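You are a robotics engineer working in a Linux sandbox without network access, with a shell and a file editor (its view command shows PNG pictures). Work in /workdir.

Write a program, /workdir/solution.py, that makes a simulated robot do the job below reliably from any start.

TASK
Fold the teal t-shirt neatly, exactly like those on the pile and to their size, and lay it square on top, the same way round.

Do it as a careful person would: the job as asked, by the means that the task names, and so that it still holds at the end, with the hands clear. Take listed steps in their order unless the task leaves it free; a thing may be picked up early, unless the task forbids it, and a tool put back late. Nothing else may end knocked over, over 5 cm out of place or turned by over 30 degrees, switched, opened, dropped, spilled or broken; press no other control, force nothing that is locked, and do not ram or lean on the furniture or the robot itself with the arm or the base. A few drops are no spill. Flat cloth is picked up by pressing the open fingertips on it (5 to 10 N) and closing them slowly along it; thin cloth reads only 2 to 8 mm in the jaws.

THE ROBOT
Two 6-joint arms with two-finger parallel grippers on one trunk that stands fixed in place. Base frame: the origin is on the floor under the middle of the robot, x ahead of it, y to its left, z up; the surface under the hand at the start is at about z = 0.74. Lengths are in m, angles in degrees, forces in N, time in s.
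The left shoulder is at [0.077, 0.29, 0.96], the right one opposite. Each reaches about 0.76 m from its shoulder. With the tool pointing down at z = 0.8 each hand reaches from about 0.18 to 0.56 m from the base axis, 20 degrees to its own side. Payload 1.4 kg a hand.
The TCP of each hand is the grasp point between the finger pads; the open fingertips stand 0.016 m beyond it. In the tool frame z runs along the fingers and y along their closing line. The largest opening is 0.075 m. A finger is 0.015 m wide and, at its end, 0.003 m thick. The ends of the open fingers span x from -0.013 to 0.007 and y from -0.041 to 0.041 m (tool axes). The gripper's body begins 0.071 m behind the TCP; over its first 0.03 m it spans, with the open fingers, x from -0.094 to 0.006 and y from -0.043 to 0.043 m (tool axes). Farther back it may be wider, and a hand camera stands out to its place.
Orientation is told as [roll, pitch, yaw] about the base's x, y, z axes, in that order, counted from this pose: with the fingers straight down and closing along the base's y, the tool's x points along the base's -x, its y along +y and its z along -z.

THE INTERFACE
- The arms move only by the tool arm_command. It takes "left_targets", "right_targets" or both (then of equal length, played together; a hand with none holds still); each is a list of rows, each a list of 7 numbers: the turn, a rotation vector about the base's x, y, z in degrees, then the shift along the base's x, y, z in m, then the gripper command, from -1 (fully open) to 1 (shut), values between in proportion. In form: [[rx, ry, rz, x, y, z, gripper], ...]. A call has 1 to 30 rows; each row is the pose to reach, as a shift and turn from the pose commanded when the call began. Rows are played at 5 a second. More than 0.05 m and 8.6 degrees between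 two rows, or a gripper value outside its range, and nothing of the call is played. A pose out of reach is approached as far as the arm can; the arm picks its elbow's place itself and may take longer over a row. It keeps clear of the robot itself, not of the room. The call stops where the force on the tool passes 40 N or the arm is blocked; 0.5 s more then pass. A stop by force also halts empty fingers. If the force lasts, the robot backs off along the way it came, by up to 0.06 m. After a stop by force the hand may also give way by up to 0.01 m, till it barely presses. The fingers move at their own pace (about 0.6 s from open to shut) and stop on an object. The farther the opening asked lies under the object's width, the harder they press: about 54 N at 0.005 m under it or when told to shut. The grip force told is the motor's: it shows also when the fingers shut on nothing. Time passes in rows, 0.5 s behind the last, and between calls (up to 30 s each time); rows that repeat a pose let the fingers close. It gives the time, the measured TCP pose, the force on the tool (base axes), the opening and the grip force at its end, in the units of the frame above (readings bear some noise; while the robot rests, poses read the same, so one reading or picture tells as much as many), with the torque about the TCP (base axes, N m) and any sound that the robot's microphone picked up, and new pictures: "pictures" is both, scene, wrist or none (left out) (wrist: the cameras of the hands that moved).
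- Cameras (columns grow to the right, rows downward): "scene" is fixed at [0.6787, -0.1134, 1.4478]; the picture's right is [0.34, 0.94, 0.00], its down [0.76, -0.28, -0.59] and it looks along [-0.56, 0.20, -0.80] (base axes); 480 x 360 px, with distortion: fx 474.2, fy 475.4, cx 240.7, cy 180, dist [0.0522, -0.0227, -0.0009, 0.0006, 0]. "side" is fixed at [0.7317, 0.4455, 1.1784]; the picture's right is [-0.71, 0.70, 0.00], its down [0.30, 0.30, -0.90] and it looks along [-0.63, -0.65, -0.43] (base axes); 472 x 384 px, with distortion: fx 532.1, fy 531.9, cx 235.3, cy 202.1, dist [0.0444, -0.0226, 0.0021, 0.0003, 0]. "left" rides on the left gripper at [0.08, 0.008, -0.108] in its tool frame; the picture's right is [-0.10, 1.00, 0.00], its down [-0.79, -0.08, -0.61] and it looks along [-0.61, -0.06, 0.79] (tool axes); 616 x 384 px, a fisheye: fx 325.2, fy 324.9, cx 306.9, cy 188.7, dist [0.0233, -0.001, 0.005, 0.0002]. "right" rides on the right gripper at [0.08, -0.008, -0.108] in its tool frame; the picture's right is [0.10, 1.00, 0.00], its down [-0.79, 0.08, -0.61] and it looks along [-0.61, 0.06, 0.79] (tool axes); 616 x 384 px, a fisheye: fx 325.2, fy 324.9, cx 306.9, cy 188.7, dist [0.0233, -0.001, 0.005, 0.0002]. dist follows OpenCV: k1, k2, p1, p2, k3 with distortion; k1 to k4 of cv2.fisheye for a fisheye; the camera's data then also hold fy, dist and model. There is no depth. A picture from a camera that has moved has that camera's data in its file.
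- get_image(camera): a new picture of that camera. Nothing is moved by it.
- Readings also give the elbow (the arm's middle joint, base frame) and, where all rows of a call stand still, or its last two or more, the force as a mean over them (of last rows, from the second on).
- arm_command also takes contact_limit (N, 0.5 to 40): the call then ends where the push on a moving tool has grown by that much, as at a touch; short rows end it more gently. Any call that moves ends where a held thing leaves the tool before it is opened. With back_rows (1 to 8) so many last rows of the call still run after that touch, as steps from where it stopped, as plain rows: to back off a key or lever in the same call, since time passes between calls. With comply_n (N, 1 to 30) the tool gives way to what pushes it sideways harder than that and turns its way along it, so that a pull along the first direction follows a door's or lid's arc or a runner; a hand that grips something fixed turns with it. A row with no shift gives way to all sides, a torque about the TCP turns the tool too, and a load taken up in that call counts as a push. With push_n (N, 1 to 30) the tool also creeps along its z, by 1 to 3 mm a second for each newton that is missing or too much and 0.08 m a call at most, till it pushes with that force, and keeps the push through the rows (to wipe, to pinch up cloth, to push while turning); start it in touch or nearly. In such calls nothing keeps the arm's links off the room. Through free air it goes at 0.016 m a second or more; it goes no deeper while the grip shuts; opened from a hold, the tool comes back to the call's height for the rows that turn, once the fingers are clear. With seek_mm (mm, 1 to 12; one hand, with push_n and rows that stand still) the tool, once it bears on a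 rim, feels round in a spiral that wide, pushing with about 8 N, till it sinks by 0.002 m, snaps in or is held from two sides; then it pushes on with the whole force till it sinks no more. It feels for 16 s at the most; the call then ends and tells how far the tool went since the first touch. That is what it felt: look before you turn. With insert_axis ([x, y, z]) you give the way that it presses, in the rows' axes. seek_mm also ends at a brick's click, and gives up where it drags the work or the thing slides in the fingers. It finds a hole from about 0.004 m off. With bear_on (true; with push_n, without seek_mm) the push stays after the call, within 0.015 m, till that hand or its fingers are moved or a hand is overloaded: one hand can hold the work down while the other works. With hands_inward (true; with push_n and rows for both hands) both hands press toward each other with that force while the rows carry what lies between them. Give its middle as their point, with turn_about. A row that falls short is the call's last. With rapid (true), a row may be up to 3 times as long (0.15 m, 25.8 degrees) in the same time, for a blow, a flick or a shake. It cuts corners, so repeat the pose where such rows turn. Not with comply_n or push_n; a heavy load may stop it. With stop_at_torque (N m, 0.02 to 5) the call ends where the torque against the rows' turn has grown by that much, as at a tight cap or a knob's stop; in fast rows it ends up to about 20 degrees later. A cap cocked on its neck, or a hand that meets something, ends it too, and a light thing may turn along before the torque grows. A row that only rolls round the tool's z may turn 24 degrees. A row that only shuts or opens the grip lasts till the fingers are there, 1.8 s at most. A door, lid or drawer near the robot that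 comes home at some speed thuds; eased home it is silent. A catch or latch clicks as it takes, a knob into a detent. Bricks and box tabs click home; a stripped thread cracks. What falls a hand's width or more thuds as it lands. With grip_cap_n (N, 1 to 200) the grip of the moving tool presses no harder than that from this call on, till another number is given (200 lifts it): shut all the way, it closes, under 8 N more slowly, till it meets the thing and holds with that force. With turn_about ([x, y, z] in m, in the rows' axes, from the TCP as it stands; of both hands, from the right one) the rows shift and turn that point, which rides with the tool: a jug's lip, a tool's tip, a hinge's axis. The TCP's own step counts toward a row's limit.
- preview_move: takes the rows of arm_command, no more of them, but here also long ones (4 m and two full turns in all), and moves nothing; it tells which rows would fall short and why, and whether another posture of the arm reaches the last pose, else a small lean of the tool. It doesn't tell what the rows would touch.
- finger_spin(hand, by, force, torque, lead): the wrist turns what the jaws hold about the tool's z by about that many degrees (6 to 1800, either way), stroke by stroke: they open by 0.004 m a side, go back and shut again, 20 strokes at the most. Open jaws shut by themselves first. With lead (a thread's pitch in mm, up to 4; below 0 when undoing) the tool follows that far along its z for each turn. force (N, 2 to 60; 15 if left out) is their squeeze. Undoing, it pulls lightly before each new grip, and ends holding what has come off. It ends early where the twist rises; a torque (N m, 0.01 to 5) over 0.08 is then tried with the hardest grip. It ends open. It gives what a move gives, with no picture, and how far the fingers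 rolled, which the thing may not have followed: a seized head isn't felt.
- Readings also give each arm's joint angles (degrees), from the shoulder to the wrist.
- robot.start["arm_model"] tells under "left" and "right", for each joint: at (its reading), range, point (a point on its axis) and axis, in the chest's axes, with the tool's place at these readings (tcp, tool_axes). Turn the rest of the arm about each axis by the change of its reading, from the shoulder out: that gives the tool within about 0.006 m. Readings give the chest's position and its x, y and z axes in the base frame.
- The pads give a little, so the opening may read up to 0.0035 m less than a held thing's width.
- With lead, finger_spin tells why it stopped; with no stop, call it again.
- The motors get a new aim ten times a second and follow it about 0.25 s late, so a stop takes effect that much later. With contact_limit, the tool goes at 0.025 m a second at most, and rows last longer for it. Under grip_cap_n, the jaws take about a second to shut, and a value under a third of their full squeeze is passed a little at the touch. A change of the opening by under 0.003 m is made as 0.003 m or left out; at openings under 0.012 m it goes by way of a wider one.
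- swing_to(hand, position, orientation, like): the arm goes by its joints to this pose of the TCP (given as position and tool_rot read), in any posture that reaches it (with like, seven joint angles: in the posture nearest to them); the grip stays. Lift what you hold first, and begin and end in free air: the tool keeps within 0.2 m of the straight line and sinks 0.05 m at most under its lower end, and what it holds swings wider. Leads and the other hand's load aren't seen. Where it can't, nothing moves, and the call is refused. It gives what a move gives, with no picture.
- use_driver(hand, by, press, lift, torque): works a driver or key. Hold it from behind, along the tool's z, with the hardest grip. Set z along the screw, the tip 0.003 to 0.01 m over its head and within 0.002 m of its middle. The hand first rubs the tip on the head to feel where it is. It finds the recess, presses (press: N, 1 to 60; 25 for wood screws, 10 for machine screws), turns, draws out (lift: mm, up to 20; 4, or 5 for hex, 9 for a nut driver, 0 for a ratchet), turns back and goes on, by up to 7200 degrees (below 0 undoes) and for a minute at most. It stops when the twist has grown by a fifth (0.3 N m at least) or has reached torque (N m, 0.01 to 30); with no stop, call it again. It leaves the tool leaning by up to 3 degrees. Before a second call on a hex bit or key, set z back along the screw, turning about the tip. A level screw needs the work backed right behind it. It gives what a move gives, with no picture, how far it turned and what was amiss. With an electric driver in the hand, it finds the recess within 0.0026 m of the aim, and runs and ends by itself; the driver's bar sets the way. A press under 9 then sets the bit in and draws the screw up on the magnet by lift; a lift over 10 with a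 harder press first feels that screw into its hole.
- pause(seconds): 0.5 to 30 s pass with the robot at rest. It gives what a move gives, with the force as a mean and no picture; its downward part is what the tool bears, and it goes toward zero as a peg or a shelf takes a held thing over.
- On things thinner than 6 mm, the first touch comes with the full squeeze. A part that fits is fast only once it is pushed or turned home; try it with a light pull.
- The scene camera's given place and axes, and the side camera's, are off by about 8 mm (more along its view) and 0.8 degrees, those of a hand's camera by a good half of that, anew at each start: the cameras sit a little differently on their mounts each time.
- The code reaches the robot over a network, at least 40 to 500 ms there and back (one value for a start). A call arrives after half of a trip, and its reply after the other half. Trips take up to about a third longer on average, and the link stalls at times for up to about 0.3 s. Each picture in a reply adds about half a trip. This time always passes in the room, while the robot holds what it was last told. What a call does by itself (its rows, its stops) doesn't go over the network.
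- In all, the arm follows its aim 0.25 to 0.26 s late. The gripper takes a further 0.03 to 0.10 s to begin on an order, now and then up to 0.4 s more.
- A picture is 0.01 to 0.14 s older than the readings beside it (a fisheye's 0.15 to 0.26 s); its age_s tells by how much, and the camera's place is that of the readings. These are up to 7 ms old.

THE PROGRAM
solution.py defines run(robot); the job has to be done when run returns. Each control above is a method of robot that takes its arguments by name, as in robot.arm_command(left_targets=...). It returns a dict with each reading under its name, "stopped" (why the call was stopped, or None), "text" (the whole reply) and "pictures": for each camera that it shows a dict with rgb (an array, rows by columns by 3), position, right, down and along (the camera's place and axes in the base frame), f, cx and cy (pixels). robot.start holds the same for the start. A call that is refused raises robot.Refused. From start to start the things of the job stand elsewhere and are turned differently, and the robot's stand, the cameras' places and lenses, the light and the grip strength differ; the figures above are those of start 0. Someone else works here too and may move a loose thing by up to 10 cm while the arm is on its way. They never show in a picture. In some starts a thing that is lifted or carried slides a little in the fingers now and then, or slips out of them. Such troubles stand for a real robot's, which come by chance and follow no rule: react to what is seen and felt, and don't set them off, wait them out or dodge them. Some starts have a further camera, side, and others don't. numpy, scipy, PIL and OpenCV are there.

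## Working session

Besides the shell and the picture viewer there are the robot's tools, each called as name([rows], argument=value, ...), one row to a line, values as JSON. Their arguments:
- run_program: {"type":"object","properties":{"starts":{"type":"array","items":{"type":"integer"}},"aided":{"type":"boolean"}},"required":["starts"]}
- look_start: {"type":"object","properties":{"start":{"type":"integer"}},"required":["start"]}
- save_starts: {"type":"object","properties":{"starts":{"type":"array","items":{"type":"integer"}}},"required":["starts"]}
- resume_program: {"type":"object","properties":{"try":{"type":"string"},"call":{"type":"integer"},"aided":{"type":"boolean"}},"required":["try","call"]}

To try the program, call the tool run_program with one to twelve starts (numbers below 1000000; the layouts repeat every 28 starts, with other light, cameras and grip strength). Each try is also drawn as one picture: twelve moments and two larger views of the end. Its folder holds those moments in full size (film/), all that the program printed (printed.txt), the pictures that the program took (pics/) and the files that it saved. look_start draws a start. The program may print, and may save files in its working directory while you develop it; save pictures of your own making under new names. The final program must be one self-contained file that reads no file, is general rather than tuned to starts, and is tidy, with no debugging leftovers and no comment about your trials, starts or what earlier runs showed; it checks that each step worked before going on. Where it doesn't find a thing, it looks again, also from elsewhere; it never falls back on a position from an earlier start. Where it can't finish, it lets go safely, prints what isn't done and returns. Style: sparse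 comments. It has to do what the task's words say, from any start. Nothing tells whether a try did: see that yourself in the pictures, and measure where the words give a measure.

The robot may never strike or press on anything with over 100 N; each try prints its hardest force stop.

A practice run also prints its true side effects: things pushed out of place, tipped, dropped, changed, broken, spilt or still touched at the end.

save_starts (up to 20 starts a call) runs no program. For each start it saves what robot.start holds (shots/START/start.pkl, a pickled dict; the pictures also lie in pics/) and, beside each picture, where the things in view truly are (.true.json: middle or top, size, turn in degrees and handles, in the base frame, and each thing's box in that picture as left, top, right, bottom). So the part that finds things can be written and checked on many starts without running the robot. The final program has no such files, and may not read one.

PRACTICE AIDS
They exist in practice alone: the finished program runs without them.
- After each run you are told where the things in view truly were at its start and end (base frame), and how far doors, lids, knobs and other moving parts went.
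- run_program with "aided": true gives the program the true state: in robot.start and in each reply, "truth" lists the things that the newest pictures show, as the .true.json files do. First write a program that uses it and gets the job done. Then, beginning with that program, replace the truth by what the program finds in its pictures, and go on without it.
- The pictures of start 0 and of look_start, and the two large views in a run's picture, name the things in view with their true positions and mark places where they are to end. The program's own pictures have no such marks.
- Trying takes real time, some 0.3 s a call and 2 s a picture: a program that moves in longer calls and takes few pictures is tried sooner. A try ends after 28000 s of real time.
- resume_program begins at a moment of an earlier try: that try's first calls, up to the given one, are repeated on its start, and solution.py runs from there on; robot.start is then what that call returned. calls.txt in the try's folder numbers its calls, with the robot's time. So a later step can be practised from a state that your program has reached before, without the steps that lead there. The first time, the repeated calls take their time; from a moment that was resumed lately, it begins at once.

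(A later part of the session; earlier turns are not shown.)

```bash
cd /workdir; cat > dev/rot.py <<'E'
import glob,re,sys,numpy as np
A=[]
for R in sys.argv[1:]:
    for d in sorted(glob.glob(f'/workdir/runs/{R}_start*'),key=lambda d:int(d.split('start')[1])):
        T=open(d+'/trace.txt').read()
        D=re.findall(r'DRIFT \[\s*(\S+)\s+(\S+)\s*\] (\S+)',T);C=re.search(r'CHECK (\S+) (\S+) \[\s*(\S+)\s+(\S+)\s*\] (\S+)',T);E=re.search(r'TRUE end top \S+ c (\[.*?\]) neck (\[.*?\]) cor (\[\[.*?\]\])',T)
        if not(D and C and E): continue
        c,k=np.array(eval(E[1])),np.array(eval(E[2]))
        row=[float(x) for x in D[-1]]+[float(C[i]) for i in(1,3,4,5)]+[*c[:2],k[1],np.degrees(np.arctan2(*(k-c)[1::-1]))];A.append(row)
        print(R,d.split('start')[1].rjust(5),' '.join('%6.1f'%x for x in row))
A=np.array(A);np.set_printoptions(suppress=True,precision=2,linewidth=200);print(A.mean(0));print(A.std(0));print(np.corrcoef(A.T))
E
python3 dev/rot.py 047 048 049 050 054; grep -l SPY runs/*/trace.txt | sed 's/_start.*//' | uniq -c
```

```text
047     0   -4.0   -1.0    0.6    0.9    2.0   -8.0    0.0   -9.0    0.0   -3.0   -1.6
047     2  -10.0   -7.0    0.2    0.9   -0.0    4.0    2.0    4.0   -1.0   10.0    5.9
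047     3   -8.0    3.0   -7.9    0.9    4.0   -6.0    0.0  -12.0   -1.0    3.0    2.0
047     8   -7.0   -9.0   -0.6    1.0    4.0    0.0    4.0   -8.0    2.0   11.0    4.9
047     9   -1.0   -3.0    0.9    0.9   -7.0  -16.0   -2.0  -11.0   -1.0  -17.0   -8.5
047    11    4.0   -7.0   -2.8    0.9    9.0  -13.0   -6.0    2.0    4.0  -17.0  -11.2
047    13    2.0   -4.0    3.9    0.9   -4.0   -8.0   -2.0   -5.0   -3.0  -11.0   -4.7
047    15    2.0  -11.0    1.5    0.9    2.0   -6.0   -2.0   -1.0    7.0   -7.0   -7.6
047    18    2.0  -10.0    2.2    1.0    8.0    2.0    2.0   -7.0    6.0    6.0    0.0
047    19   -5.0   -6.0   -0.1    0.9   -8.0   -0.0    2.0  -18.0    4.0    6.0    1.1
047    22  -11.0    4.0   -0.8    0.9   -5.0  -12.0   -4.0  -12.0    0.0  -15.0   -8.1
047    25  -11.0   -2.0    0.8    1.0    8.0   -0.0    0.0   -6.0   -2.0    4.0    3.1
048     0  -11.0  -10.0    2.0    1.0   -0.0   -2.0   -2.0  -16.0    1.0    0.0   -0.5
048     2   -9.0   -2.0    0.1    1.0    4.0   -4.0    2.0   -6.0   -5.0    3.0    4.2
048     3   -7.0   -5.0   -1.0    1.0    6.0   -8.0    0.0  -17.0    0.0   -5.0   -2.3
048     8   -7.0   -9.0   -0.1    0.9   -6.0   -2.0    2.0   -9.0    0.0    0.0    0.0
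048     9  -10.0   -7.0   -1.1    0.9   -3.0  -12.0   -4.0  -10.0   -1.0  -26.0  -13.5
048    11   -8.0   -4.0   -1.0    0.9    8.0   -7.0   -4.0   -9.0   -2.0  -13.0   -5.8
048    13    2.0  -12.0    4.7    0.9    4.0    2.0    0.0   -2.0    5.0    1.0   -2.2
048    15   -8.0   -0.0    0.8    0.9   -6.0   -2.0    4.0   -8.0   -5.0    5.0    5.4
048    18   -6.0  -10.0    2.0    1.0    4.0   -0.0   -2.0  -18.0    6.0    1.0   -2.4
048    19   -6.0    1.0    1.1    0.9   -8.0   -4.0    0.0  -15.0    3.0    0.0   -1.6
048    22  -15.0    4.0   -1.1    0.9   -4.0   -6.0    2.0  -11.0    2.0   -3.0   -2.8
048    25    0.0   -6.0    2.8    1.0   14.0    0.0    2.0    1.0    9.0    7.0   -1.0
049     1  -15.0    3.0   -6.3    0.9   -2.0    2.0    2.0   -1.0    5.0   12.0    3.9
049     3   -5.0   -6.0    2.4    0.9   -2.0   -4.0    0.0   -8.0    1.0   -2.0   -1.6
049     8  -12.0    9.0   -8.2    1.0  -11.0  -16.0   -2.0  -19.0   -7.0  -17.0   -5.5
049     9  -12.0   -5.0   -2.1    0.9  -10.0   -2.0    2.0  -13.0    1.0    4.0    1.6
049    11   -7.0    7.0   -8.6    1.0   -2.0   -4.0   -2.0  -14.0    1.0    0.0   -0.5
049    16  -17.0    3.0   -1.6    1.0    5.0  -13.0   -6.0  -14.0    2.0  -18.0   -9.8
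049    19   -4.0   -6.0    2.7    0.9  -10.0    4.0    2.0  -17.0    5.0    2.0   -1.6
049    22   -5.0    8.0   -4.5    1.0    4.0  -10.0    0.0  -10.0    1.0   -2.0   -1.5
049    23  -10.0   -7.0    0.4    0.9    2.0   -6.0    0.0   -6.0    3.0   -3.0   -3.2
049    24  -10.0    7.0   -7.3    0.9    5.0  -10.0   -4.0   -4.0   -2.0  -11.0   -4.7
049    26   -9.0   -6.0    3.5    0.9   -4.0    2.0   -2.0  -19.0    3.0    2.0   -0.5
049    27  -11.0   -8.0    2.0    0.9    4.0   -4.0   -2.0  -16.0    3.0   -5.0   -3.9
050     2  -11.0    3.0   -4.3    0.9  -10.0    4.0    0.0  -11.0   -2.0    4.0    3.3
050     3  -10.0   -2.0   -6.5    0.9    4.0   -6.0    0.0  -18.0    3.0   -1.0   -2.0
050     8   -7.0  -15.0    2.9    1.0    4.0   -0.0   -2.0  -18.0    5.0    0.0   -2.5
050     9  -10.0   -5.0   -0.6    0.9   -8.0   -8.0    0.0  -14.0    0.0   -9.0   -5.0
050    11   -1.0    1.0   -5.1    0.9    8.0  -15.0   -8.0   12.0    5.0  -28.0  -19.3
050    13   -4.0  -13.0    6.1    0.9   -8.0    2.0    2.0   -9.0    7.0    9.0    1.1
050    15   -5.0  -11.0    2.5    1.0    0.0    4.0    0.0  -13.0    6.0    4.0   -1.1
050    16   -8.0    4.0   -2.5    1.0   10.0   -4.0    0.0   -6.0    6.0   -5.0   -5.8
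050    18    6.0   -5.0   -3.0    1.0    8.0   -2.0   -2.0   -7.0    6.0   -3.0   -4.6
050    19  -11.0   -9.0    2.4    0.9   -4.0    2.0    4.0  -13.0    7.0   13.0    3.3
050    22   -7.0    2.0   -0.5    1.0   -0.0   -6.0   -4.0   -8.0    0.0   -9.0   -4.8
050    25  -10.0  -10.0    2.9    1.0    4.0    4.0    0.0   -8.0   10.0   13.0    1.5
054     2  -10.0   -3.0    1.2    0.9   -4.0    8.0    0.0   -9.0   -1.0   12.0    6.9
054    11   -8.0   -0.0   -4.3    0.9   -0.0   -2.0   -2.0   -5.0   -1.0   -5.0   -2.1
054    16   -6.0   -1.0    3.7    1.0    2.0    0.0    2.0   -6.0    3.0    3.0    0.0
054    30   -7.0    5.0   -4.3    0.9    2.0    6.0    2.0   -8.0    6.0   17.0    5.7
054    39   -9.0    3.0   -4.7    0.9   -3.0   -8.0    4.0  -15.0    1.0    4.0    1.6
054  2018   -8.0   -2.0   -1.7    0.9   -2.0   -2.0    2.0  -12.0   -4.0    5.0    4.7
054  2020   -4.0    5.0   -1.9    0.9   -1.0  -16.0   -4.0  -11.0   -3.0  -16.0   -6.8
054  2027  -11.0   -3.0   -2.1    1.0    2.0    2.0    0.0  -11.0    3.0    5.0    1.1
054  2032   -2.0   -3.0    0.8    1.0    4.0    2.0    2.0   -4.0   10.0   10.0    0.0
[-6.88 -3.04 -0.69  0.95  0.23 -3.58 -0.39 -9.44  1.95 -1.32 -1.75]
[4.76 5.8  3.4  0.01 5.8  5.94 2.63 6.12 3.79 9.76 4.96]
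[[ 1.   -0.32  0.27 -0.08  0.3  -0.05 -0.12  0.39  0.32 -0.12 -0.27]
 [-0.32  1.   -0.74 -0.05 -0.1  -0.42 -0.16  0.   -0.45 -0.25 -0.08]
 [ 0.27 -0.74  1.   -0.01 -0.04  0.39  0.22 -0.02  0.33  0.24  0.12]
 [-0.08 -0.05 -0.01  1.    0.47 -0.08 -0.04 -0.06  0.02  0.02  0.03]
 [ 0.3  -0.1  -0.04  0.47  1.   -0.04 -0.25  0.44  0.34 -0.05 -0.19]
 [-0.05 -0.42  0.39 -0.08 -0.04  1.    0.61 -0.02  0.43  0.88  0.76]
 [-0.12 -0.16  0.22 -0.04 -0.25  0.61  1.   -0.14  0.13  0.82  0.82]
 [ 0.39  0.   -0.02 -0.06  0.44 -0.02 -0.14  1.    0.16 -0.09 -0.19]
 [ 0.32 -0.45  0.33  0.02  0.34  0.43  0.13  0.16  1.    0.35 -0.04]
 [-0.12 -0.25  0.24  0.02 -0.05  0.88  0.82 -0.09  0.35  1.    0.92]
 [-0.27 -0.08  0.12  0.03 -0.19  0.76  0.82 -0.19 -0.04  0.92  1.  ]]
     12 runs/038
      8 runs/039
```

```bash
cd /workdir/dev; cat piles.txt; cat > rot2.py <<'E'
import glob,re,sys,numpy as np
PL={int(a):(float(b),float(c),float(d)) for a,b,c,d in re.findall(r'(\d+)\(([^,]+),([^,]+),([^)]+)\)',open('piles.txt').read())}
A={}
for R in sys.argv[1:]:
    for d in sorted(glob.glob(f'/workdir/runs/{R}_start*'),key=lambda d:int(d.split('start')[1])):
        T=open(d+'/trace.txt').read();n=int(d.split('start')[1])%28
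        E=re.search(r'TRUE end top \S+ c (\[.*?\]) neck (\[.*?\]) cor (\[\[.*?\]\])',T);t=re.findall(r'tilts (\S+) (\[.*\])',T);pe=re.search(r'PILE err (\[.*?\]) (\S+)',T)
        if E: A.setdefault(n,[]).append((eval(E[2])[1],t[-1] if t else None,pe[2]))
for n in sorted(A): print(n,PL[n],[a[0] for a in A[n]],A[n][-1][1],[a[2] for a in A[n]])
E
python3 rot2.py 042 043 045 047 048 049 050 054
```

```text
0(.368,-.428,-64) 1(.385,-.306,-118) 2(.562,-.273,-106) 3(.345,-.4,-115) 4(.398,-.348,-78) 5(.334,-.321,-74) 6(.525,-.467,-84) 7(.432,-.331,-116) 8(.505,-.303,-98) 9(.523,-.334,-98) 10(.34,-.431,-76) 11(.4,-.312,-107) 12(.416,-.481,-84) 13(.479,-.452,-64) 14(.459,-.471,-96) 15(.399,-.346,-87) 16(.559,-.318,-67) 17(.407,-.444,-76) 18(.435,-.43,-65) 19(.295,-.397,-90) 20(.356,-.314,-99) 21(.482,-.425,-104) 22(.488,-.308,-85) 23(.377,-.344,-91) 24(.476,-.351,-117) 25(.469,-.533,-109) 26(.401,-.319,-110) 27(.453,-.531,-67)0 (0.368, -0.428, -64.0) [-17, -3, 0] ('-90', '[60, 60, 55, 45, 40, 35]') ['0.3', '0.3', '0.2']
1 (0.385, -0.306, -118.0) [8, 0, 12] ('90', '[60, 60, 55, 45, 40, 35]') ['1.1', '0.2', '1.1']
2 (0.562, -0.273, -106.0) [-32, 9, 10, 3, 4, 12, 17, 5] ('90', '[60, 60, 55, 45, 40, 35]') ['0.4', '2.6', '1.2', '1.5', '1.0', '1.2', '0.8', '1.0']
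3 (0.345, -0.4, -115.0) [-15, 2, 3, -5, -2, -1] ('90', '[60, 60, 55, 45, 40, 35]') ['1.0', '-1.1', '0.3', '1.1', '0.9', '1.1']
4 (0.398, -0.348, -78.0) [-4, 12, -16] ('-90', '[60, 60, 55, 45, 40, 35]') ['0.9', '0.9', '1.0']
5 (0.334, -0.321, -74.0) [-4] ('-90', '[60, 60, 55, 45, 40, 25]') ['1.7']
6 (0.525, -0.467, -84.0) [-7] ('-90', '[60, 60, 55, 45, 40, 35]') ['0.8']
7 (0.432, -0.331, -116.0) [8] ('90', '[60, 60, 55, 45, 40, 35]') ['1.1']
8 (0.505, -0.303, -98.0) [8, 9, 11, 0, -17, 0] ('90', '[60, 60, 55, 45, 40, 35]') ['0.8', '0.8', '0.5', '0.5', '0.8', '0.3']
9 (0.523, -0.334, -98.0) [-5, -17, -26, 4, -9] ('90', '[60, 60, 55, 45, 40, 35]') ['0.1', '0.5', '0.3', '0.3', '0.4']
10 (0.34, -0.431, -76.0) [-4] ('-90', '[60, 60, 55, 45, 40, 30]') ['0.1']
11 (0.4, -0.312, -107.0) [-12, 5, -17, -13, 0, -28, -5, 4, 5] ('90', '[60, 60, 55, 45, 40, 35]') ['-1.3', '1.1', '-2.3', '1.1', '1.2', '-0.3', '-0.3', '0.9', '1.5']
12 (0.416, -0.481, -84.0) [-13] ('-90', '[60, 60, 55, 45, 40, 35]') ['1.2']
13 (0.479, -0.452, -64.0) [-4, -11, 1, 9] ('-90', '[60, 60, 55, 45, 40, 35]') ['0.9', '1.1', '0.5', '1.3']
14 (0.459, -0.471, -96.0) [8] ('-90', '[60, 60, 55, 45, 40, 35]') ['0.7']
15 (0.399, -0.346, -87.0) [-4, 17, -7, 5, 4] ('-90', '[60, 60, 55, 45, 40, 35]') ['0.4', '0.5', '0.4', '0.3', '0.5']
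16 (0.559, -0.318, -67.0) [-10, -1, -18, -5, 3, 10] ('-90', '[60, 60, 55, 45, 40, 35]') ['0.4', '0.9', '1.0', '0.9', '-0.2', '0.2']
17 (0.407, -0.444, -76.0) [-8] ('-90', '[60, 60, 55, 45, 40, 35]') ['0.4']
18 (0.435, -0.43, -65.0) [-24, -18, 6, 1, -3] ('-90', '[60, 60, 55, 45, 40, 35]') ['0.5', '0.7', '0.5', '0.4', '0.8']
19 (0.295, -0.397, -90.0) [10, 6, 0, 2, 13] ('-90', '[60, 60, 55, 45, 40, -15]') ['1.4', '1.3', '1.3', '1.2', '1.3']
20 (0.356, -0.314, -99.0) [-4] ('90', '[60, 60, 55, 45, 40, 30]') ['2.0']
21 (0.482, -0.425, -104.0) [-2] ('-90', '[60, 60, 55, 45, 40, 35]') ['0.7']
22 (0.488, -0.308, -85.0) [7, -5, -15, -3, -2, -9] ('-90', '[60, 60, 55, 45, 40, 35]') ['0.9', '0.8', '1.1', '0.9', '0.7', '0.9']
23 (0.377, -0.344, -91.0) [-3] ('-90', '[60, 60, 55, 45, 40, 35]') ['1.4']
24 (0.476, -0.351, -117.0) [-1, -11] ('90', '[60, 60, 55, 45, 40, 35]') ['0.7', '0.8']
25 (0.469, -0.533, -109.0) [13, 4, 7, 13] ('-90', '[60, 60, 55, 45, 40, 35]') ['0.8', '1.5', '0.1', '1.1']
26 (0.401, -0.319, -110.0) [-9, 2] ('90', '[60, 60, 55, 45, 40, 35]') ['1.8', '1.9']
27 (0.453, -0.531, -67.0) [-5] ('-90', '[60, 60, 55, 45, 40, 35]') ['0.9']
```

```bash
cd /workdir; sed -n '/^def carry/,/^def check_stack/p' runs/039_start*/solution.py | head -60; echo ======; sed -n '/^def carry/,/^def check_stack/p' $(ls -d runs/040_* | head -1)/solution.py | head -70; for r in 039 040 041 042 043 044 045 047 048 049 050; do echo $r $(grep '^VARIANTS' -A2 $(ls -d runs/${r}_* | head -1)/solution.py | head -3 | cut -c1-260); done
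```

```text
def carry(robot, shirt, pile, hand):
    """Lifts the packet by its folded edge and drapes it onto the pile, collar first; False if it did not get there."""
    crease, collar = shirt.sizes[0], shirt.sizes[3]
    yaw = 90 if pile.frame.local(robot.arms[hand].points[0])[1] < 0 else -90
    aside = -np.sign(yaw) * P.get("gx", 0.008)  # the fingers widen to one side of their tips
    place = shirt.frame.moved(crease, 0, P.get("col", 1) * collar / (NECK - crease))

    def legs(way, frame, level):
        frame = frame.moved(0, aside)
        nearest = (NEAREST_TIP - frame.origin[0]) / frame.axes[0, 0]
        return [{hand: trailing(robot, hand, frame, yaw, 0, max(u, nearest), level + z, tilt, level)} for u, z, tilt in way]

    def lay(frame, level):
        drape = legs(CARRY_DRAPE, frame, level)
        note("tilts", yaw, [int(np.degrees(np.arcsin(a[hand].axes[:, 2] @ frame.axes[:, 0])).round()) for a in drape])  # dev
        return (convey(robot, [hand], *legs(CARRY_LIFT, place, TABLE), {"rows": 2})
                and convey(robot, [hand], drape[0], {"rows": 8}, pace=0.025)
                and spy(robot, hand, frame, "hang")  # dev
                and convey(robot, [hand], *drape[1:], pace=0.049)
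                and spy(robot, hand, frame, "laid")  # dev
                )

    if not (take_edge(robot, shirt, {hand: place.moved(0, aside)}, {hand: yaw}, 0.074, 0, 15) and lay(place, TABLE)):
        return False
    offset, skew = np.array(drift(robot, shirt, place, "left" if hand == "right" else "right")) * P.get("gain", 1)
    goal = pile.frame.moved(P.get("back", -0.004), -offset, -skew)
    if not lay(goal, pile.top):
        return False
    robot.move(*[each(leg, rows=3, opening=0.035) for leg in legs(CARRY_LEAVE, goal, pile.top)])
    return True


def check_stack(robot, pile):
def carry(robot, shirt, pile, hand):
    """Lifts the packet by its folded edge and drapes it onto the pile, collar first; False if it did not get there."""
    crease, collar = shirt.sizes[0], shirt.sizes[3]
    yaw = 90 if pile.frame.local(robot.arms[hand].points[0])[1] < 0 else -90
    aside = -np.sign(yaw) * P.get("gx", 0.008)  # the fingers widen to one side of their tips
    place = shirt.frame.moved(crease, 0, P.get("col", 1) * collar / (NECK - crease))

    def legs(way, frame, level):
        frame = frame.moved(0, aside)
        nearest = (NEAREST_TIP - frame.origin[0]) / frame.axes[0, 0]
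        return [{hand: trailing(robot, hand, frame, yaw, 0, max(u, nearest), level + z, tilt, level)} for u, z, tilt in way]

    def lay(frame, level):
        drape = legs(CARRY_DRAPE, frame, level)
        note("tilts", yaw, [int(np.degrees(np.arcsin(a[hand].axes[:, 2] @ frame.axes[:, 0])).round()) for a in drape])  # dev
        return (convey(robot, [hand], *legs(CARRY_LIFT, place, TABLE), {"rows": 2})
                and convey(robot, [hand], drape[0], {"rows": 8}, pace=0.025)
                and spy(robot, hand, frame, "hang")  # dev
                and convey(robot, [hand], *drape[1:], pace=0.049)
                and spy(robot, hand, frame, "laid")  # dev
                )

    if not (take_edge(robot, shirt, {hand: place.moved(0, aside)}, {hand: yaw}, 0.074, 0, 15) and lay(place, TABLE)):
        return False
    offset, skew = np.array(drift(robot, shirt, place, "left" if hand == "right" else "right")) * P.get("gain", 1)
    goal = pile.frame.moved(P.get("back", -0.004), -offset, -skew)
    if not lay(goal, pile.top):
======
def carry(robot, shirt, pile, hand):
    """Lifts the packet by its folded edge and drapes it onto the pile, collar first; False if it did not get there."""
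    crease, collar = shirt.sizes[0], shirt.sizes[3]
    yaw = 90 if pile.frame.local(robot.arms[hand].points[0])[1] < 0 else -90
    aside = -np.sign(yaw) * P.get("gx", 0.008)  # the fingers widen to one side of their tips
    place = shirt.frame.moved(crease, 0, P.get("col", 1) * collar / (NECK - crease))

    def legs(way, frame, level):
        frame = frame.moved(0, aside)
        nearest = (NEAREST_TIP - frame.origin[0]) / frame.axes[0, 0]
        return [{hand: trailing(robot, hand, frame, yaw, 0, max(u, nearest), level + z, tilt, level)} for u, z, tilt in way]

    def lay(frame, level):
        drape = legs(CARRY_DRAPE, frame, level)
        note("tilts", yaw, [int(np.degrees(np.arcsin(a[hand].axes[:, 2] @ frame.axes[:, 0])).round()) for a in drape])  # dev
        return (convey(robot, [hand], *legs(CARRY_LIFT, place, TABLE), {"rows": 2})
                and convey(robot, [hand], drape[0], {"rows": 8}, pace=0.025)
                and spy(robot, hand, frame, "hang")  # dev
                and convey(robot, [hand], *drape[1:], pace=0.049)
                and spy(robot, hand, frame, "laid")  # dev
                )

    if not (take_edge(robot, shirt, {hand: place.moved(0, aside)}, {hand: yaw}, 0.074, 0, 15) and lay(place, TABLE)):
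        return False
    offset, skew = np.array(drift(robot, shirt, place, "left" if hand == "right" else "right")) * P.get("gain", 1)
    goal = pile.frame.moved(P.get("back", -0.004), -offset, -skew)
    if not lay(goal, pile.top):
        return False
    robot.move(*[each(leg, rows=3, opening=0.035) for leg in legs(CARRY_LEAVE, goal, pile.top)])
    return True


def check_stack(robot, pile):
039 VARIANTS={None:{'nv':1,'spy':1,'gain':0.0,'show':('up','reh','end')}} KEYS={(12.8, 8.6, 0.0, 95.6, 44.6, 18.0, 0.0, 89.9): 3, (28.3, 10.8, 0.0, 92.1, 20.6, 19.9, 0.0, 87.3): 23, (24.5, 5.4, 0.0, 88.3, 36.0, 24.4, 0.0, 81.1): 8, (24.3, 4.4, 0.0, 95.1, 35.3, 23.2, 0.0, 82.7): 5, (30.8, 15.5, 0.0, 80.8, 30.7, 14.9, 0.0, 93.7): 17,
040 VARIANTS={None:{'nv':1,'gain':1.0,'inset2':.027,'show':('packet','up','end')}} KEYS={(12.8, 8.6, 0.0, 95.6, 44.6, 18.0, 0.0, 89.9): 3, (28.3, 10.8, 0.0, 92.1, 20.6, 19.9, 0.0, 87.3): 23, (24.5, 5.4, 0.0, 88.3, 36.0, 24.4, 0.0, 81.1): 8, (24.3, 4.4, 0.0, 95.1, 35.3, 23.2, 0.0, 82.7): 5, (30.8, 15.5, 0.0, 80.8, 30.7, 14.9, 0.0, 93.7): 17,
041 VARIANTS={None:{'nv':1,'show':('packet','up','end')}} KEYS={(12.8, 8.6, 0.0, 95.6, 44.6, 18.0, 0.0, 89.9): 3, (28.3, 10.8, 0.0, 92.1, 20.6, 19.9, 0.0, 87.3): 23, (24.5, 5.4, 0.0, 88.3, 36.0, 24.4, 0.0, 81.1): 8, (24.3, 4.4, 0.0, 95.1, 35.3, 23.2, 0.0, 82.7): 5, (30.8, 15.5, 0.0, 80.8, 30.7, 14.9, 0.0, 93.7): 17,
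042 VARIANTS={None:{'nv':1,'show':('strip','packet','up','end')},**{k:_A for k in(0,1,5,8,10,26)},**{k:_B for k in(12,13,14,17,18,20)}} KEYS={(12.8, 8.6, 0.0, 95.6, 44.6, 18.0, 0.0, 89.9): 3, (28.3, 10.8, 0.0, 92.1, 20.6, 19.9, 0.0, 87.3): 23, (24.5, 5.4, 0.0, 88.3, 36.0, 24.4, 0.0, 81.1): 8, (24.3, 4.4, 0.0, 95.1, 35.3, 23.2, 0.0, 82.7): 5, (30.8, 15.5, 0.0, 80.8, 30.7, 14.9, 0.0, 93.7): 17,
043 VARIANTS={None:{'nv':1,'twice':1,'du':.007,'vf':.007,'inset2':.019,'bias':.015,'show':('up','reh','end')}} KEYS={(12.8, 8.6, 0.0, 95.6, 44.6, 18.0, 0.0, 89.9): 3, (28.3, 10.8, 0.0, 92.1, 20.6, 19.9, 0.0, 87.3): 23, (24.5, 5.4, 0.0, 88.3, 36.0, 24.4, 0.0, 81.1): 8, (24.3, 4.4, 0.0, 95.1, 35.3, 23.2, 0.0, 82.7): 5, (30.8, 15.5, 0.0, 80.8, 30.7, 14.9, 0.0, 93.7): 17,
044 VARIANTS={None:{'stop':'strip','z1':.018,'z2':.032,'show':('one side','strip')}} KEYS={(12.8, 8.6, 0.0, 95.6, 44.6, 18.0, 0.0, 89.9): 3, (28.3, 10.8, 0.0, 92.1, 20.6, 19.9, 0.0, 87.3): 23, (24.5, 5.4, 0.0, 88.3, 36.0, 24.4, 0.0, 81.1): 8, (24.3, 4.4, 0.0, 95.1, 35.3, 23.2, 0.0, 82.7): 5, (30.8, 15.5, 0.0, 80.8, 30.7, 14.9, 0.0, 93.7): 17,
045 VARIANTS={None:{'nv':1,'z1':.018,'z2':.032,'vf':.0055,'du':.009,'long':.004,'bias':.012,'show':('packet','up','end')}} KEYS={(12.8, 8.6, 0.0, 95.6, 44.6, 18.0, 0.0, 89.9): 3, (28.3, 10.8, 0.0, 92.1, 20.6, 19.9, 0.0, 87.3): 23, (24.5, 5.4, 0.0, 88.3, 36.0, 24.4, 0.0, 81.1): 8, (24.3, 4.4, 0.0, 95.1, 35.3, 23.2, 0.0, 82.7): 5, (30.8, 15.5, 0.0, 80.8, 30.7, 14.9, 0.0, 93.7): 17,
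047 VARIANTS={None:{'nv':1,'pats':[(u,v) for u in(.16,.095,.03) for v in(.028,-.028)],'show':('up','laid','pat')}} KEYS={(12.8, 8.6, 0.0, 95.6, 44.6, 18.0, 0.0, 89.9): 3, (28.3, 10.8, 0.0, 92.1, 20.6, 19.9, 0.0, 87.3): 23, (24.5, 5.4, 0.0, 88.3, 36.0, 24.4, 0.0, 81.1): 8, (24.3, 4.4, 0.0, 95.1, 35.3, 23.2, 0.0, 82.7): 5, (30.8, 15.5, 0.0, 80.8, 30.7, 14.9, 0.0, 93.7): 17,
048 VARIANTS={None:{'nv':1,'pat1':1,'pat2':1,'show':('packet','up','pat2')}} KEYS={(12.8, 8.6, 0.0, 95.6, 44.6, 18.0, 0.0, 89.9): 3, (28.3, 10.8, 0.0, 92.1, 20.6, 19.9, 0.0, 87.3): 23, (24.5, 5.4, 0.0, 88.3, 36.0, 24.4, 0.0, 81.1): 8, (24.3, 4.4, 0.0, 95.1, 35.3, 23.2, 0.0, 82.7): 5, (30.8, 15.5, 0.0, 80.8, 30.7, 14.9, 0.0, 93.7): 17,
049 VARIANTS={None:{'nv':1,'show':('packet','up','end')}} KEYS={(12.8, 8.6, 0.0, 95.6, 44.6, 18.0, 0.0, 89.9): 3, (28.3, 10.8, 0.0, 92.1, 20.6, 19.9, 0.0, 87.3): 23, (24.5, 5.4, 0.0, 88.3, 36.0, 24.4, 0.0, 81.1): 8, (24.3, 4.4, 0.0, 95.1, 35.3, 23.2, 0.0, 82.7): 5, (30.8, 15.5, 0.0, 80.8, 30.7, 14.9, 0.0, 93.7): 17,
050 VARIANTS={None:{'nv':1,'show':('packet','up','end')}} KEYS={(12.8, 8.6, 0.0, 95.6, 44.6, 18.0, 0.0, 89.9): 3, (28.3, 10.8, 0.0, 92.1, 20.6, 19.9, 0.0, 87.3): 23, (24.5, 5.4, 0.0, 88.3, 36.0, 24.4, 0.0, 81.1): 8, (24.3, 4.4, 0.0, 95.1, 35.3, 23.2, 0.0, 82.7): 5, (30.8, 15.5, 0.0, 80.8, 30.7, 14.9, 0.0, 93.7): 17,
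```

```bash
cd /workdir/dev; python3 laid.py 038 && grep -h 'SPY\|DRIFT\|CHECK' ../runs/039_start*/trace.txt | cut -c1-200
```

```text
> SPY hang tip [276, -7] w 7.7 c [291, 4] neck [339, -16] fold [251.  -2.] sh [328.   2.] rot [14, -3] wid [149, 175]
> SPY laid tip [27, -7] w 7.7 c [107, -4] neck [220, -14] fold [10. -4.] sh [208.  -9.] rot [4, 2] wid [151, 201]
> DRIFT [-1. -8.] -2.2 [220.  90. 100. -15.] [220.  83. 103. -14.]
> SPY hang tip [278, -7] w 7.6 c [295, 11] neck [353, -10] fold [253.   5.] sh [324.  10.] rot [17, -1] wid [145, 177]
> SPY laid tip [30, -7] w 7.6 c [120, 8] neck [231, -4] fold [24. 10.] sh [212.  -1.] rot [1, 0] wid [156, 204]
> CHECK 0.94 0.03 [  5. -14.] -4.0 0.025
> SPY hang tip [274, 6] w 6.4 c [292, 2] neck [348, 5] fold [234.   3.] sh [333.   0.] rot [-3, 0] wid [123, 179]
> SPY laid tip [29, 7] w 6.3 c [101, 4] neck [209, 11] fold [4. 0.] sh [206.   4.] rot [3, 2] wid [144, 180]
> DRIFT [-2. -1.] 1.1 [224.  77.  91.  -1.] [224.  74.  91.  -3.]
> SPY hang tip [277, 8] w 6.2 c [296, 12] neck [355, 27] fold [235.  10.] sh [337.  17.] rot [-4, 3] wid [116, 171]
> SPY laid tip [30, 5] w 6.2 c [111, 7] neck [222, 18] fold [16.  0.] sh [211.   9.] rot [9, 5] wid [147, 175]
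> CHECK 0.95 0.04 [4. 0.] 2.0 0.008
> SPY hang tip [275, 8] w 8.0 c [294, 0] neck [322, -9] fold [242.  -5.] sh [350. -11.] rot [1, -8] wid [132, 156]
> SPY laid tip [28, 6] w 7.7 c [101, -2] neck [210, -9] fold [ 7. -4.] sh [206.  -9.] rot [-1, 0] wid [138, 172]
> DRIFT [-1. -8.] 3.3 [227.  77.  91. -11.] [227.  72.  91. -14.]
> SPY hang tip [280, 8] w 7.7 c [295, 6] neck [314, 3] fold [245.  -0.] sh [350.  -1.] rot [2, -10] wid [132, 152]
> SPY laid tip [34, 6] w 7.3 c [107, 6] neck [212, -3] fold [26.  3.] sh [199.   7.] rot [-2, 4] wid [139, 190]
> CHECK 0.92 0.034 [-0. -4.] -2.0 0.008
> SPY hang tip [277, 9] w 6.5 c [290, 2] neck [335, -22] fold [236.   8.] sh [332. -17.] rot [-2, -9] wid [130, 162]
> SPY laid tip [28, 8] w 6.1 c [100, -3] neck [205, -19] fold [5. 7.] sh [203. -17.] rot [-3, -5] wid [145, 181]
> DRIFT [-7.  1.] -6.1 [221.  83.  92.  -6.] [221.  77.  89.  -3.]
> SPY hang tip [276, 10] w 6.1 c [284, 6] neck [335, -14] fold [230.   9.] sh [321.  -8.] rot [-1, -10] wid [129, 163]
> SPY laid tip [29, 7] w 6.1 c [102, 1] neck [209, -17] fold [6. 8.] sh [196.  -6.] rot [-3, -2] wid [146, 196]
> CHECK 0.96 0.034 [  2. -14.] -8.0 0.033
> SPY hang tip [275, -7] w 8.1 c [279, 5] neck [281, -7] fold [226.  -1.] sh [329.  -6.] rot [4, -8] wid [126, 171]
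> SPY laid tip [29, -6] w 7.8 c [93, 1] neck [196, -26] fold [-1.  6.] sh [192. -20.] rot [-3, -9] wid [154, 196]
> DRIFT [-13.   8.] -7.2 [219.  80. 103. -11.] [219.  75. 105. -11.]
> SPY hang tip [277, -6] w 7.8 c [278, 1] neck [278, -14] fold [226.  -5.] sh [331.  -9.] rot [3, -6] wid [122, 164]
> SPY laid tip [33, -5] w 7.6 c [102, -4] neck [201, -29] fold [15.  4.] sh [190. -16.] rot [-13, -8] wid [148, 213]
> CHECK 0.96 0.032 [ -1. -16.] -10.0 0.038
> SPY hang tip [275, 9] w 6.4 c [282, -2] neck [295, -5] fold [233.  -4.] sh [325.   1.] rot [-2, -3] wid [139, 169]
> SPY laid tip [28, 7] w 6.4 c [98, -6] neck [210, -15] fold [  6. -13.] sh [205.  -5.] rot [3, 0] wid [156, 194]
> DRIFT [-2. -5.] -0.4 [219.  84.  98. -13.] [219.  85.  99. -14.]
> SPY hang tip [278, 11] w 6.4 c [286, 5] neck [302, 7] fold [239.  -3.] sh [330.  10.] rot [3, 1] wid [143, 170]
> SPY laid tip [33, 7] w 6.4 c [111, 1] neck [221, -4] fold [16. -8.] sh [212.   3.] rot [4, 3] wid [159, 201]
> CHECK 0.95 0.032 [16. -4.] 0.0 0.016
> SPY hang tip [276, -5] w 7.6 c [284, 16] neck [314, 9] fold [235.  12.] sh [337.  11.] rot [0, 5] wid [130, 148]
> SPY laid tip [27, -6] w 7.6 c [90, 7] neck [192, 3] fold [3. 3.] sh [198.   1.] rot [-2, 0] wid [139, 157]
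> DRIFT [-17.  -3.] 0.9 [217.  71.  83.   0.] [217.  70.  86.  -1.]
> SPY hang tip [276, -7] w 7.2 c [277, 9] neck [315, 8] fold [231.   5.] sh [323.   6.] rot [0, 4] wid [132, 153]
> SPY laid tip [31, -7] w 7.2 c [94, 5] neck [195, 7] fold [6. 0.] sh [201.   6.] rot [-1, 1] wid [138, 154]
> CHECK 0.95 0.038 [ 0. -0.] 2.0 0.005
> SPY hang tip [276, 9] w 7.0 c [292, -1] neck [319, -13] fold [238.   3.] sh [343.  -8.] rot [-2, 2] wid [129, 171]
> SPY laid tip [30, 7] w 6.7 c [98, -4] neck [196, -8] fold [ 5. -5.] sh [198.  -2.] rot [1, 1] wid [141, 179]
> DRIFT [-16.   2.] -1.0 [223.  67.  92.  -5.] [223.  74.  88.  -6.]
> SPY hang tip [278, 9] w 6.7 c [293, 4] neck [329, -5] fold [241.   6.] sh [339.  -1.] rot [-2, -1] wid [131, 175]
> SPY laid tip [32, 4] w 6.7 c [104, -1] neck [210, -5] fold [13. -0.] sh [199.  -1.] rot [0, 0] wid [146, 187]
> CHECK 0.92 0.04 [-2. -8.] 0.0 0.008
```

View /tmp/a.png

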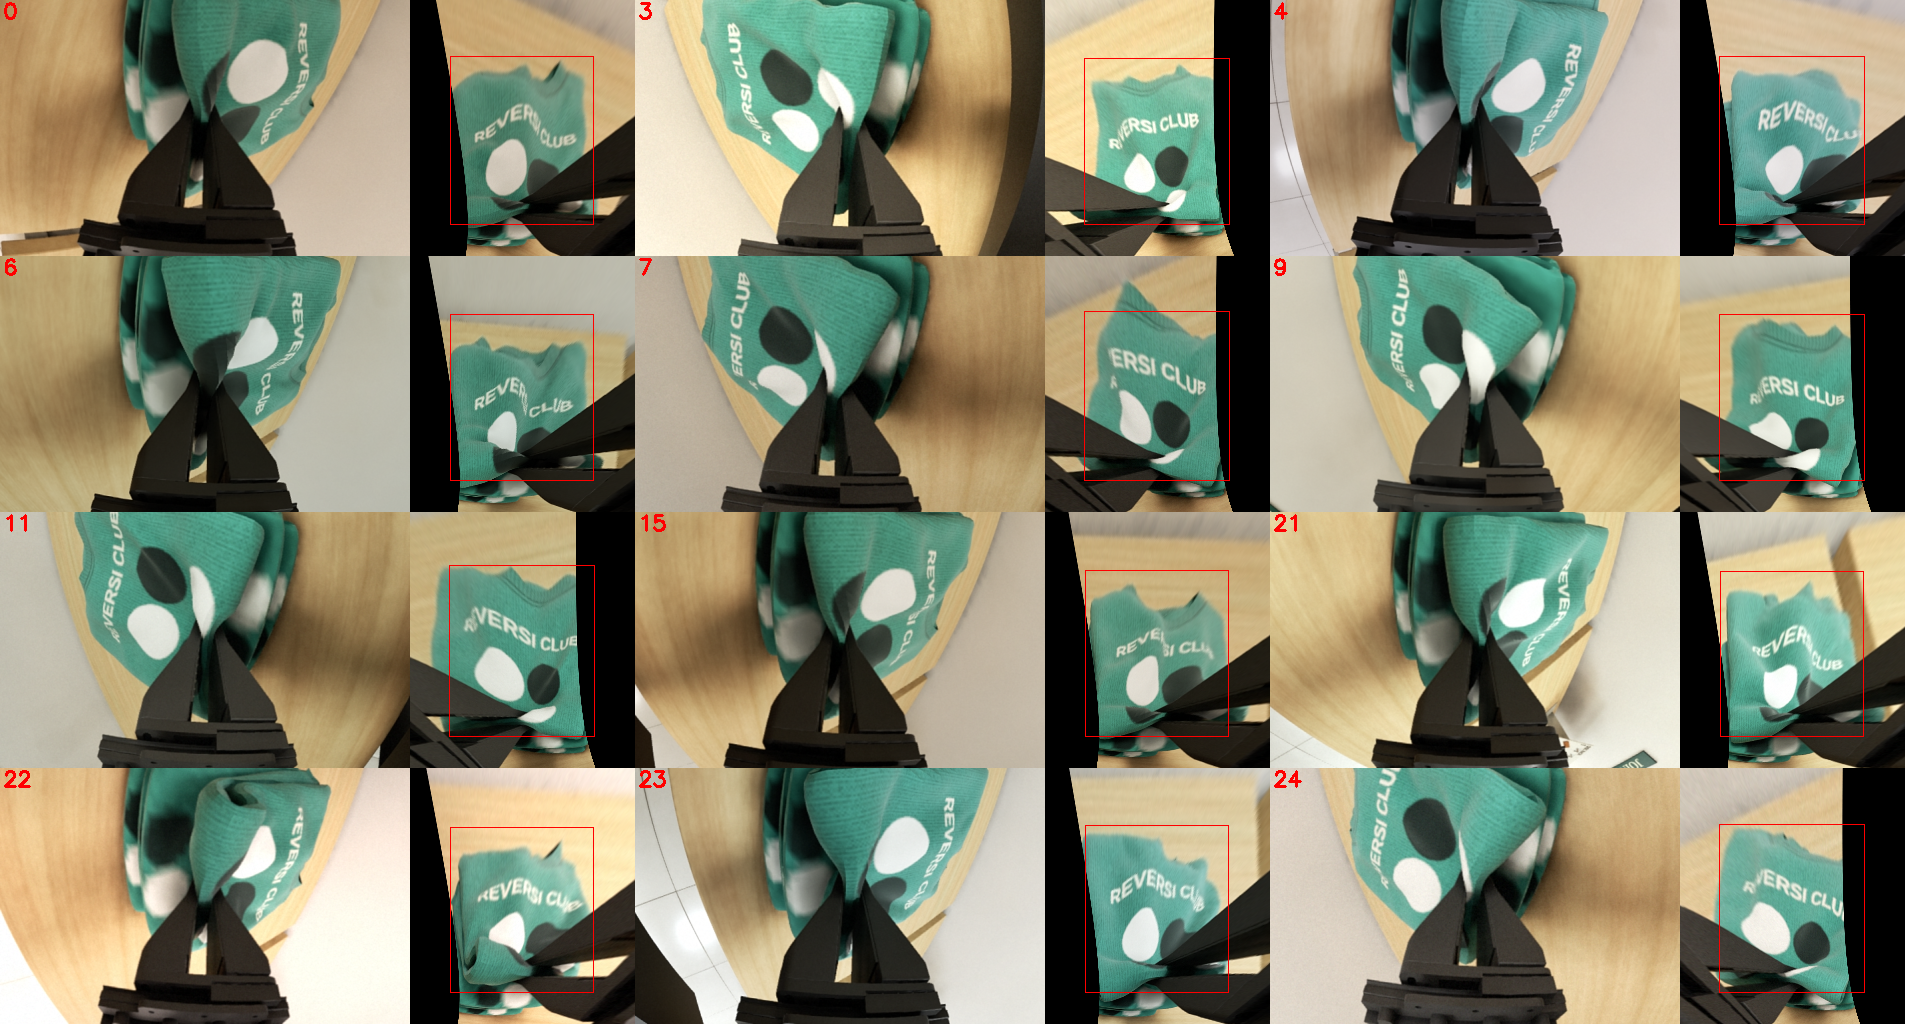

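```bash
cd /workdir; for r in 034 035 036 037 038 039 040 041 042 043 044 045 047 048 049 050 053 054; do d=$(ls -d runs/${r}_* | head -1); echo "$r $(sed -n '/^def take_edge/,/^def fold_and_stack/p' $d/solution.py | grep -o '^def [a-z_]*' | sed 's/def //' | tr '\n' ' ')"; done; grep -ln "def tidy\|def nudge\|def square\|def push\|def straighten" runs/*/solution.py dev/*.py dev/old/*.py | sed 's/_start.*//' | uniq
```

```text
034 take_edge trailing turn_over carry fold_and_stack 
035 take_edge trailing turn_over carry fold_and_stack 
036 take_edge trailing turn_over carry fold_and_stack 
037 take_edge trailing convey turn_over carry check_stack fold_and_stack 
038 take_edge trailing convey turn_over carry check_stack fold_and_stack 
039 take_edge trailing convey turn_over drift carry check_stack fold_and_stack 
040 take_edge trailing convey turn_over drift carry check_stack fold_and_stack 
041 take_edge trailing convey turn_over drift carry check_stack fold_and_stack 
042 take_edge trailing convey turn_over drift carry check_stack fold_and_stack 
043 take_edge trailing convey turn_over drift carry check_stack fold_and_stack 
044 take_edge trailing convey turn_over drift carry check_stack fold_and_stack 
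045 take_edge trailing convey turn_over drift carry check_stack fold_and_stack 
047 take_edge trailing convey turn_over drift carry pat check_stack fold_and_stack 
048 take_edge trailing convey turn_over drift carry pat check_stack fold_and_stack 
049 take_edge trailing convey turn_over drift carry pat check_stack fold_and_stack 
050 take_edge trailing convey turn_over drift carry pat check_stack fold_and_stack 
053 take_edge trailing convey turn_over drift carry pat check_stack fold_and_stack 
054 take_edge trailing convey turn_over drift carry pat check_stack fold_and_stack 
runs/020
runs/021
runs/022
runs/023
runs/024
runs/025
runs/026
runs/027
runs/028
runs/029
runs/030
runs/031
runs/032
runs/034
runs/035
runs/036
runs/037
runs/038
runs/039
runs/040
runs/041
runs/042
runs/043
runs/044
runs/045
runs/046
runs/047
runs/048
runs/049
runs/050
runs/051
runs/052
runs/053
runs/054
runs/055
runs/056
dev/job.py
dev/old/final_046.py
dev/old/final_051.py
dev/old/final_055.py
dev/old/job_020.py
dev/old/job_021.py
dev/old/job_022.py
dev/old/job_023.py
dev/old/job_026.py
dev/old/job_028.py
dev/old/job_030.py
dev/old/job_035.py
dev/old/job_037.py
dev/old/job_038.py
dev/old/job_042.py
dev/old/job_045.py
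dev/old/job_048.py
dev/old/job_049.py
dev/old/job_050.py
```

```bash
cd /workdir; for r in 047 048 049; do d=$(ls -d runs/${r}_* | head -1); echo "== $r"; sed -n '/^def pat/,/^def check_stack/p' $d/solution.py; grep -n "pat(" $d/solution.py; done | cut -c1-200 | head -90; cat dev/alt.py | head -60
```

```text
== 047
def pat(robot, pile, hand):
    """Presses the shirt flat on the pile with the open fingertips."""
    for u, v in P.get("pats"):  # dev
        aim = robot.stretched(hand, Aim(pile.frame.at(u, v, pile.top + 0.01), pile.frame.tool(0, 0)))
        if aim:
            above = robot.near(hand, aim.but(0.055 * UP))
            robot.move({hand: above}, {hand: aim.but(0.025 * UP)}, {hand: aim.but(press=4), "rows": 4}, {"rows": 2},
                       {hand: aim.but(0.01 * UP), "rows": 3}, {hand: above})
    state(robot, pile, "pat")  # dev


def check_stack(robot, pile):
1153:def pat(robot, pile, hand):
1215:                    pat(robot, pile, hand)
== 048
def pat(robot, hand, frame, spots, level, yaw=0):
    """Presses the cloth flat at each spot with the open fingertips."""
    aims = (robot.stretched(hand, Aim(frame.at(u, v, level + 0.01), frame.tool(yaw, 0))) for u, v in spots)
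    for i, aim in enumerate(filter(None, aims)):
        above = robot.near(hand, aim.but(0.055 * UP))
        if i == 0:
            robot.travel({hand: above})
        if not robot.move({hand: above}, {hand: aim.but(0.025 * UP)}, {hand: aim.but(press=4), "rows": 4}, {"rows": 2},
                          {hand: aim.but(0.01 * UP), "rows": 3}, {hand: above}):
            return robot.release()


def check_stack(robot, pile):
1153:def pat(robot, hand, frame, spots, level, yaw=0):
1204:                    pat(robot, h, shirt.frame, itertools.product((0.07, 0.11, 0.21, 0.25, 0.35), [s * (shirt.sizes[1] - 0.016)]), TABLE - 0.006, 90 * s)  # dev
1214:                pat(robot, hand, shirt.frame, itertools.product((0.385, 0.32, shirt.sizes[0] + 0.025), (0.03, -0.03)), TABLE, 180)  # dev
1222:                    pat(robot, hand, pile.frame, itertools.product((0.16, 0.095, 0.03), (0.028, -0.028)), pile.top)
1224:                    pat(robot, hand, pile.frame, itertools.product((0.185, 0.13, 0.065, 0.018), (0.04, -0.04)), pile.top)  # dev
== 049
def pat(robot, pile, hand):
    """Presses the shirt flat on the pile with the open fingertips."""
    for u, v in itertools.product((0.77, 0.46, 0.14), (0.16, -0.16)):
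        aim = robot.stretched(hand, Aim(pile.frame.at(*pile.size * [u, v], pile.top + 0.01), pile.frame.tool()))
        if aim:
            above = robot.near(hand, aim.but(0.055 * UP))
            if not robot.move({hand: above}, {hand: aim.but(0.025 * UP)}, {hand: aim.but(press=4), "rows": 4}, {"rows": 2},
                              {hand: aim.but(0.01 * UP), "rows": 3}, {hand: above}):
                robot.move({hand: above})


def check_stack(robot, pile):
1153:def pat(robot, pile, hand):
1214:                    pat(robot, pile, hand)

PATHS=[[(.28, .24, 30), (.26, .20, 30), (.20, .12, 30), (.13, .06, 30), (.07, .035, 30), (.025, .02, 30)],
[(.22,.24,30),(.215,.19,30),(.18,.12,30),(.12,.06,30),(.065,.035,30),(.025,.02,30)],
[(.30,.24,30),(.29,.14,30),(.22,.08,30),(.14,.05,30),(.07,.03,30),(.025,.02,30)]]

def carry(robot, shirt, pile, hand):
    side, crease = SIDE[hand], shirt.sizes[0]
    frame = shirt.frame.moved(crease, 0)
    yaw = 90 if pile.frame.local(robot.arms[hand].points[0])[1] < 0 else -90
    P["deep"], P["w"] = P.get("deep2", 0.85), P.get("w2", 0.06)
    leans = take_edge(robot, shirt, pile, {hand: frame}, {hand: yaw}, 0, P.get("rho2", 15))
    if not leans:
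        return False
    lean, T = leans[hand], P.get("T", 30)
    lift = [trailing(robot, hand, frame, yaw, 0, u, TABLE + z, tilt) for u, z, tilt in ((0.04, 0.04, 20), (0.06, 0.15, T), (0.09, 0.29, T))]
    path = [trailing(robot, hand, pile.frame, yaw, 0, u, pile.top + z, tilt, pile.top)
            for u, z, tilt in P.get("path", PATHS[P.get("pn", 0)])]
    note("tilts", yaw, lean, [np.degrees(np.arcsin(a.axes[:, 2] @ pile.frame.axes[:, :2])).round().astype(int).tolist() for a in lift + path])
    robot.move(*[{hand: aim} for aim in lift + path[:1]])
    robot.fly({'left': eye(robot, 'left', [0.3, -0.1, 0.93], path[0].tip, 55)}); snapu(robot, 'left', 'ready')
    robot.move(*[{hand: aim} for aim in path[1:]], pace=0.049)
    u = pile.frame.axes[:, 0]
    robot.move(*let_go(robot, {hand: -u}, 0.04, 0.035, 0.1))
    return True
```

```bash
cd /workdir/dev; cat mk.py devlog.py | cut -c1-220; ls ../runs/050_start11; tail -12 ../runs/050_start11/trace.txt | cut -c1-250; tail -3 ../runs/050_start11/calls.txt; grep -l "resum" *.py old/*.py; ls -d ../runs/*res* 2>/dev/null | head
```

```text
import sys,pickle,glob,os
keys={}
for f in glob.glob('/workdir/shots/*/start.pkl'):
    p=pickle.load(open(f,'rb'));keys[tuple(map(float,list(p['left_joint angles'][:4])+list(p['right_joint angles'][:4])))]=int(f.split('/')[-2])
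src=''.join(open('/workdir/dev/'+n).read() for n in sys.argv[1:])
src+='\nKEYS=%r\ndef number(raw):\n    p=raw.start;k=np.array(list(p["left_joint angles"][:4])+list(p["right_joint angles"][:4]));return KEYS[min(KEYS,key=lambda c:np.abs(k-c).sum())]\n'%keys
open('/workdir/solution.py','w').write(src);compile(src,'s','exec');print(len(keys),'keys')


import time as _time, pickle as _pickle
class Logged:
    def __init__(s,robot):
        s.r=robot;s.start=robot.start;s.Refused=robot.Refused;s.log=[('start',{},robot.start)];s.f=open('trace.txt','w');s.n=0
    def say(s,*a): print(*a,file=s.f,flush=True)
    def __getattr__(s,name):
        def call(**kw):
            t=_time.time();r=getattr(s.r,name)(**kw);s.n+=1;s.log.append((name,kw,r))
            line='#%d %s t=%s wall %.0f %s'%(s.n,name,r.get('t'),_time.time()-t,r.get('stopped') or '')
            for h in HANDS:
                if h+'_targets' in kw and name=='arm_command':
                    line+=' | %s n%d %s F%s w%.1f g%.0f'%(h[0],len(kw[h+'_targets']),np.round(r[h+'_position'],3).tolist(),np.round(r[h+'_contact_force']).astype(int).tolist(),r[h+'_gripper_width']*1e3,r[h+'_grip_force']
            for l in r['text'].split('\n'):
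                k=l.split(':')[0]
                if not any(k.endswith(x) for x in ('position','tool_rot','force','torque','width','angles','elbow','axes','z of')) and k!='t': line+='\n      ! '+l[:250]
            s.say(line);return r
        return call
    def truth(s):
        for _,_,r in s.log[::-1]:
            for t in r.get('truth') or []:
                if t['name']=='teal t-shirt': return t
    def save(s): _pickle.dump(s.log,open('log.pkl','wb'))
def layout(robot):
    c=[t for t in robot.start['truth'] if t['name']=='teal t-shirt'][0]['centre'][:2]
    L=[[0.448,0.027],[0.503,0.077],[0.555,0.153],[0.432,0.071],[0.507,0.106],[0.485,0.113],[0.513,-0.094],[0.464,0.094],[0.537,0.097],[0.464,0.131],[0.484,0.074],[0.457,0.138],[0.48,-0.055],[0.474,0.005],[0.477,-0.042],[
    return int(np.linalg.norm(np.array(L)-c,axis=1).argmin())

def topview(views,frame,name,z=CLOTH,lines=(),half=0.28,top=0.5,low=-0.06):
    u,v=np.meshgrid(np.arange(top,low,-0.001),np.arange(half,-half,-0.001),indexing='ij')
    P=np.dstack([frame.world(np.dstack([u,v])),np.full_like(u,z)]);ims=[]
    for w in views:
        im=w.sample(w.rgb,P).astype(np.uint8)[:,:,::-1].copy()
        for l in lines: cv2.polylines(im,[np.int32(np.c_[(half-np.array(l)[:,1])*1000,(top-np.array(l)[:,0])*1000])],True,(0,0,255),1)
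        ims.append(im)
    cv2.imwrite(name+'.png',np.hstack(ims))
def tr(raw,frame,tag=''):
    t=raw.truth()
    if t: raw.say('TRUTH',tag,{k:((frame.local(np.array(v))*1000).round().astype(int).tolist() if k in('own_corners','neck') else v) for k,v in t.items() if k not in('name','corners','box')})
def run(raw):
    raw=Logged(raw);np.set_printoptions(suppress=True,linewidth=200,precision=4)
    try: experiment(raw)
    except Exception:
        import traceback;raw.say(traceback.format_exc());print(traceback.format_exc().strip().split("\n")[-1][-100:])
    finally: raw.save()
calls.txt
errors.pkl
film
film.png
log.pkl
pics
printed.txt
sheet.png
solution.py
trace.txt
  File "solution.py", line 1274, in run
    try: experiment(raw)
         ~~~~~~~~~~^^^^^
  File "solution.py", line 1324, in experiment
    try: fold_and_stack(robot)
         ~~~~~~~~~~~~~~^^^^^^^
  File "solution.py", line 1216, in fold_and_stack
    return check_stack(robot, pile)
  File "solution.py", line 1176, in check_stack
    raise Unfinished(f"the shirt lies {off * 100:.0f} cm out of line with the pile")
<run_path>.Unfinished: the shirt lies 4 cm out of line with the pile

105 290.1 s arm_command
106 293.5 s arm_command
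107 293.6 s get_image
```

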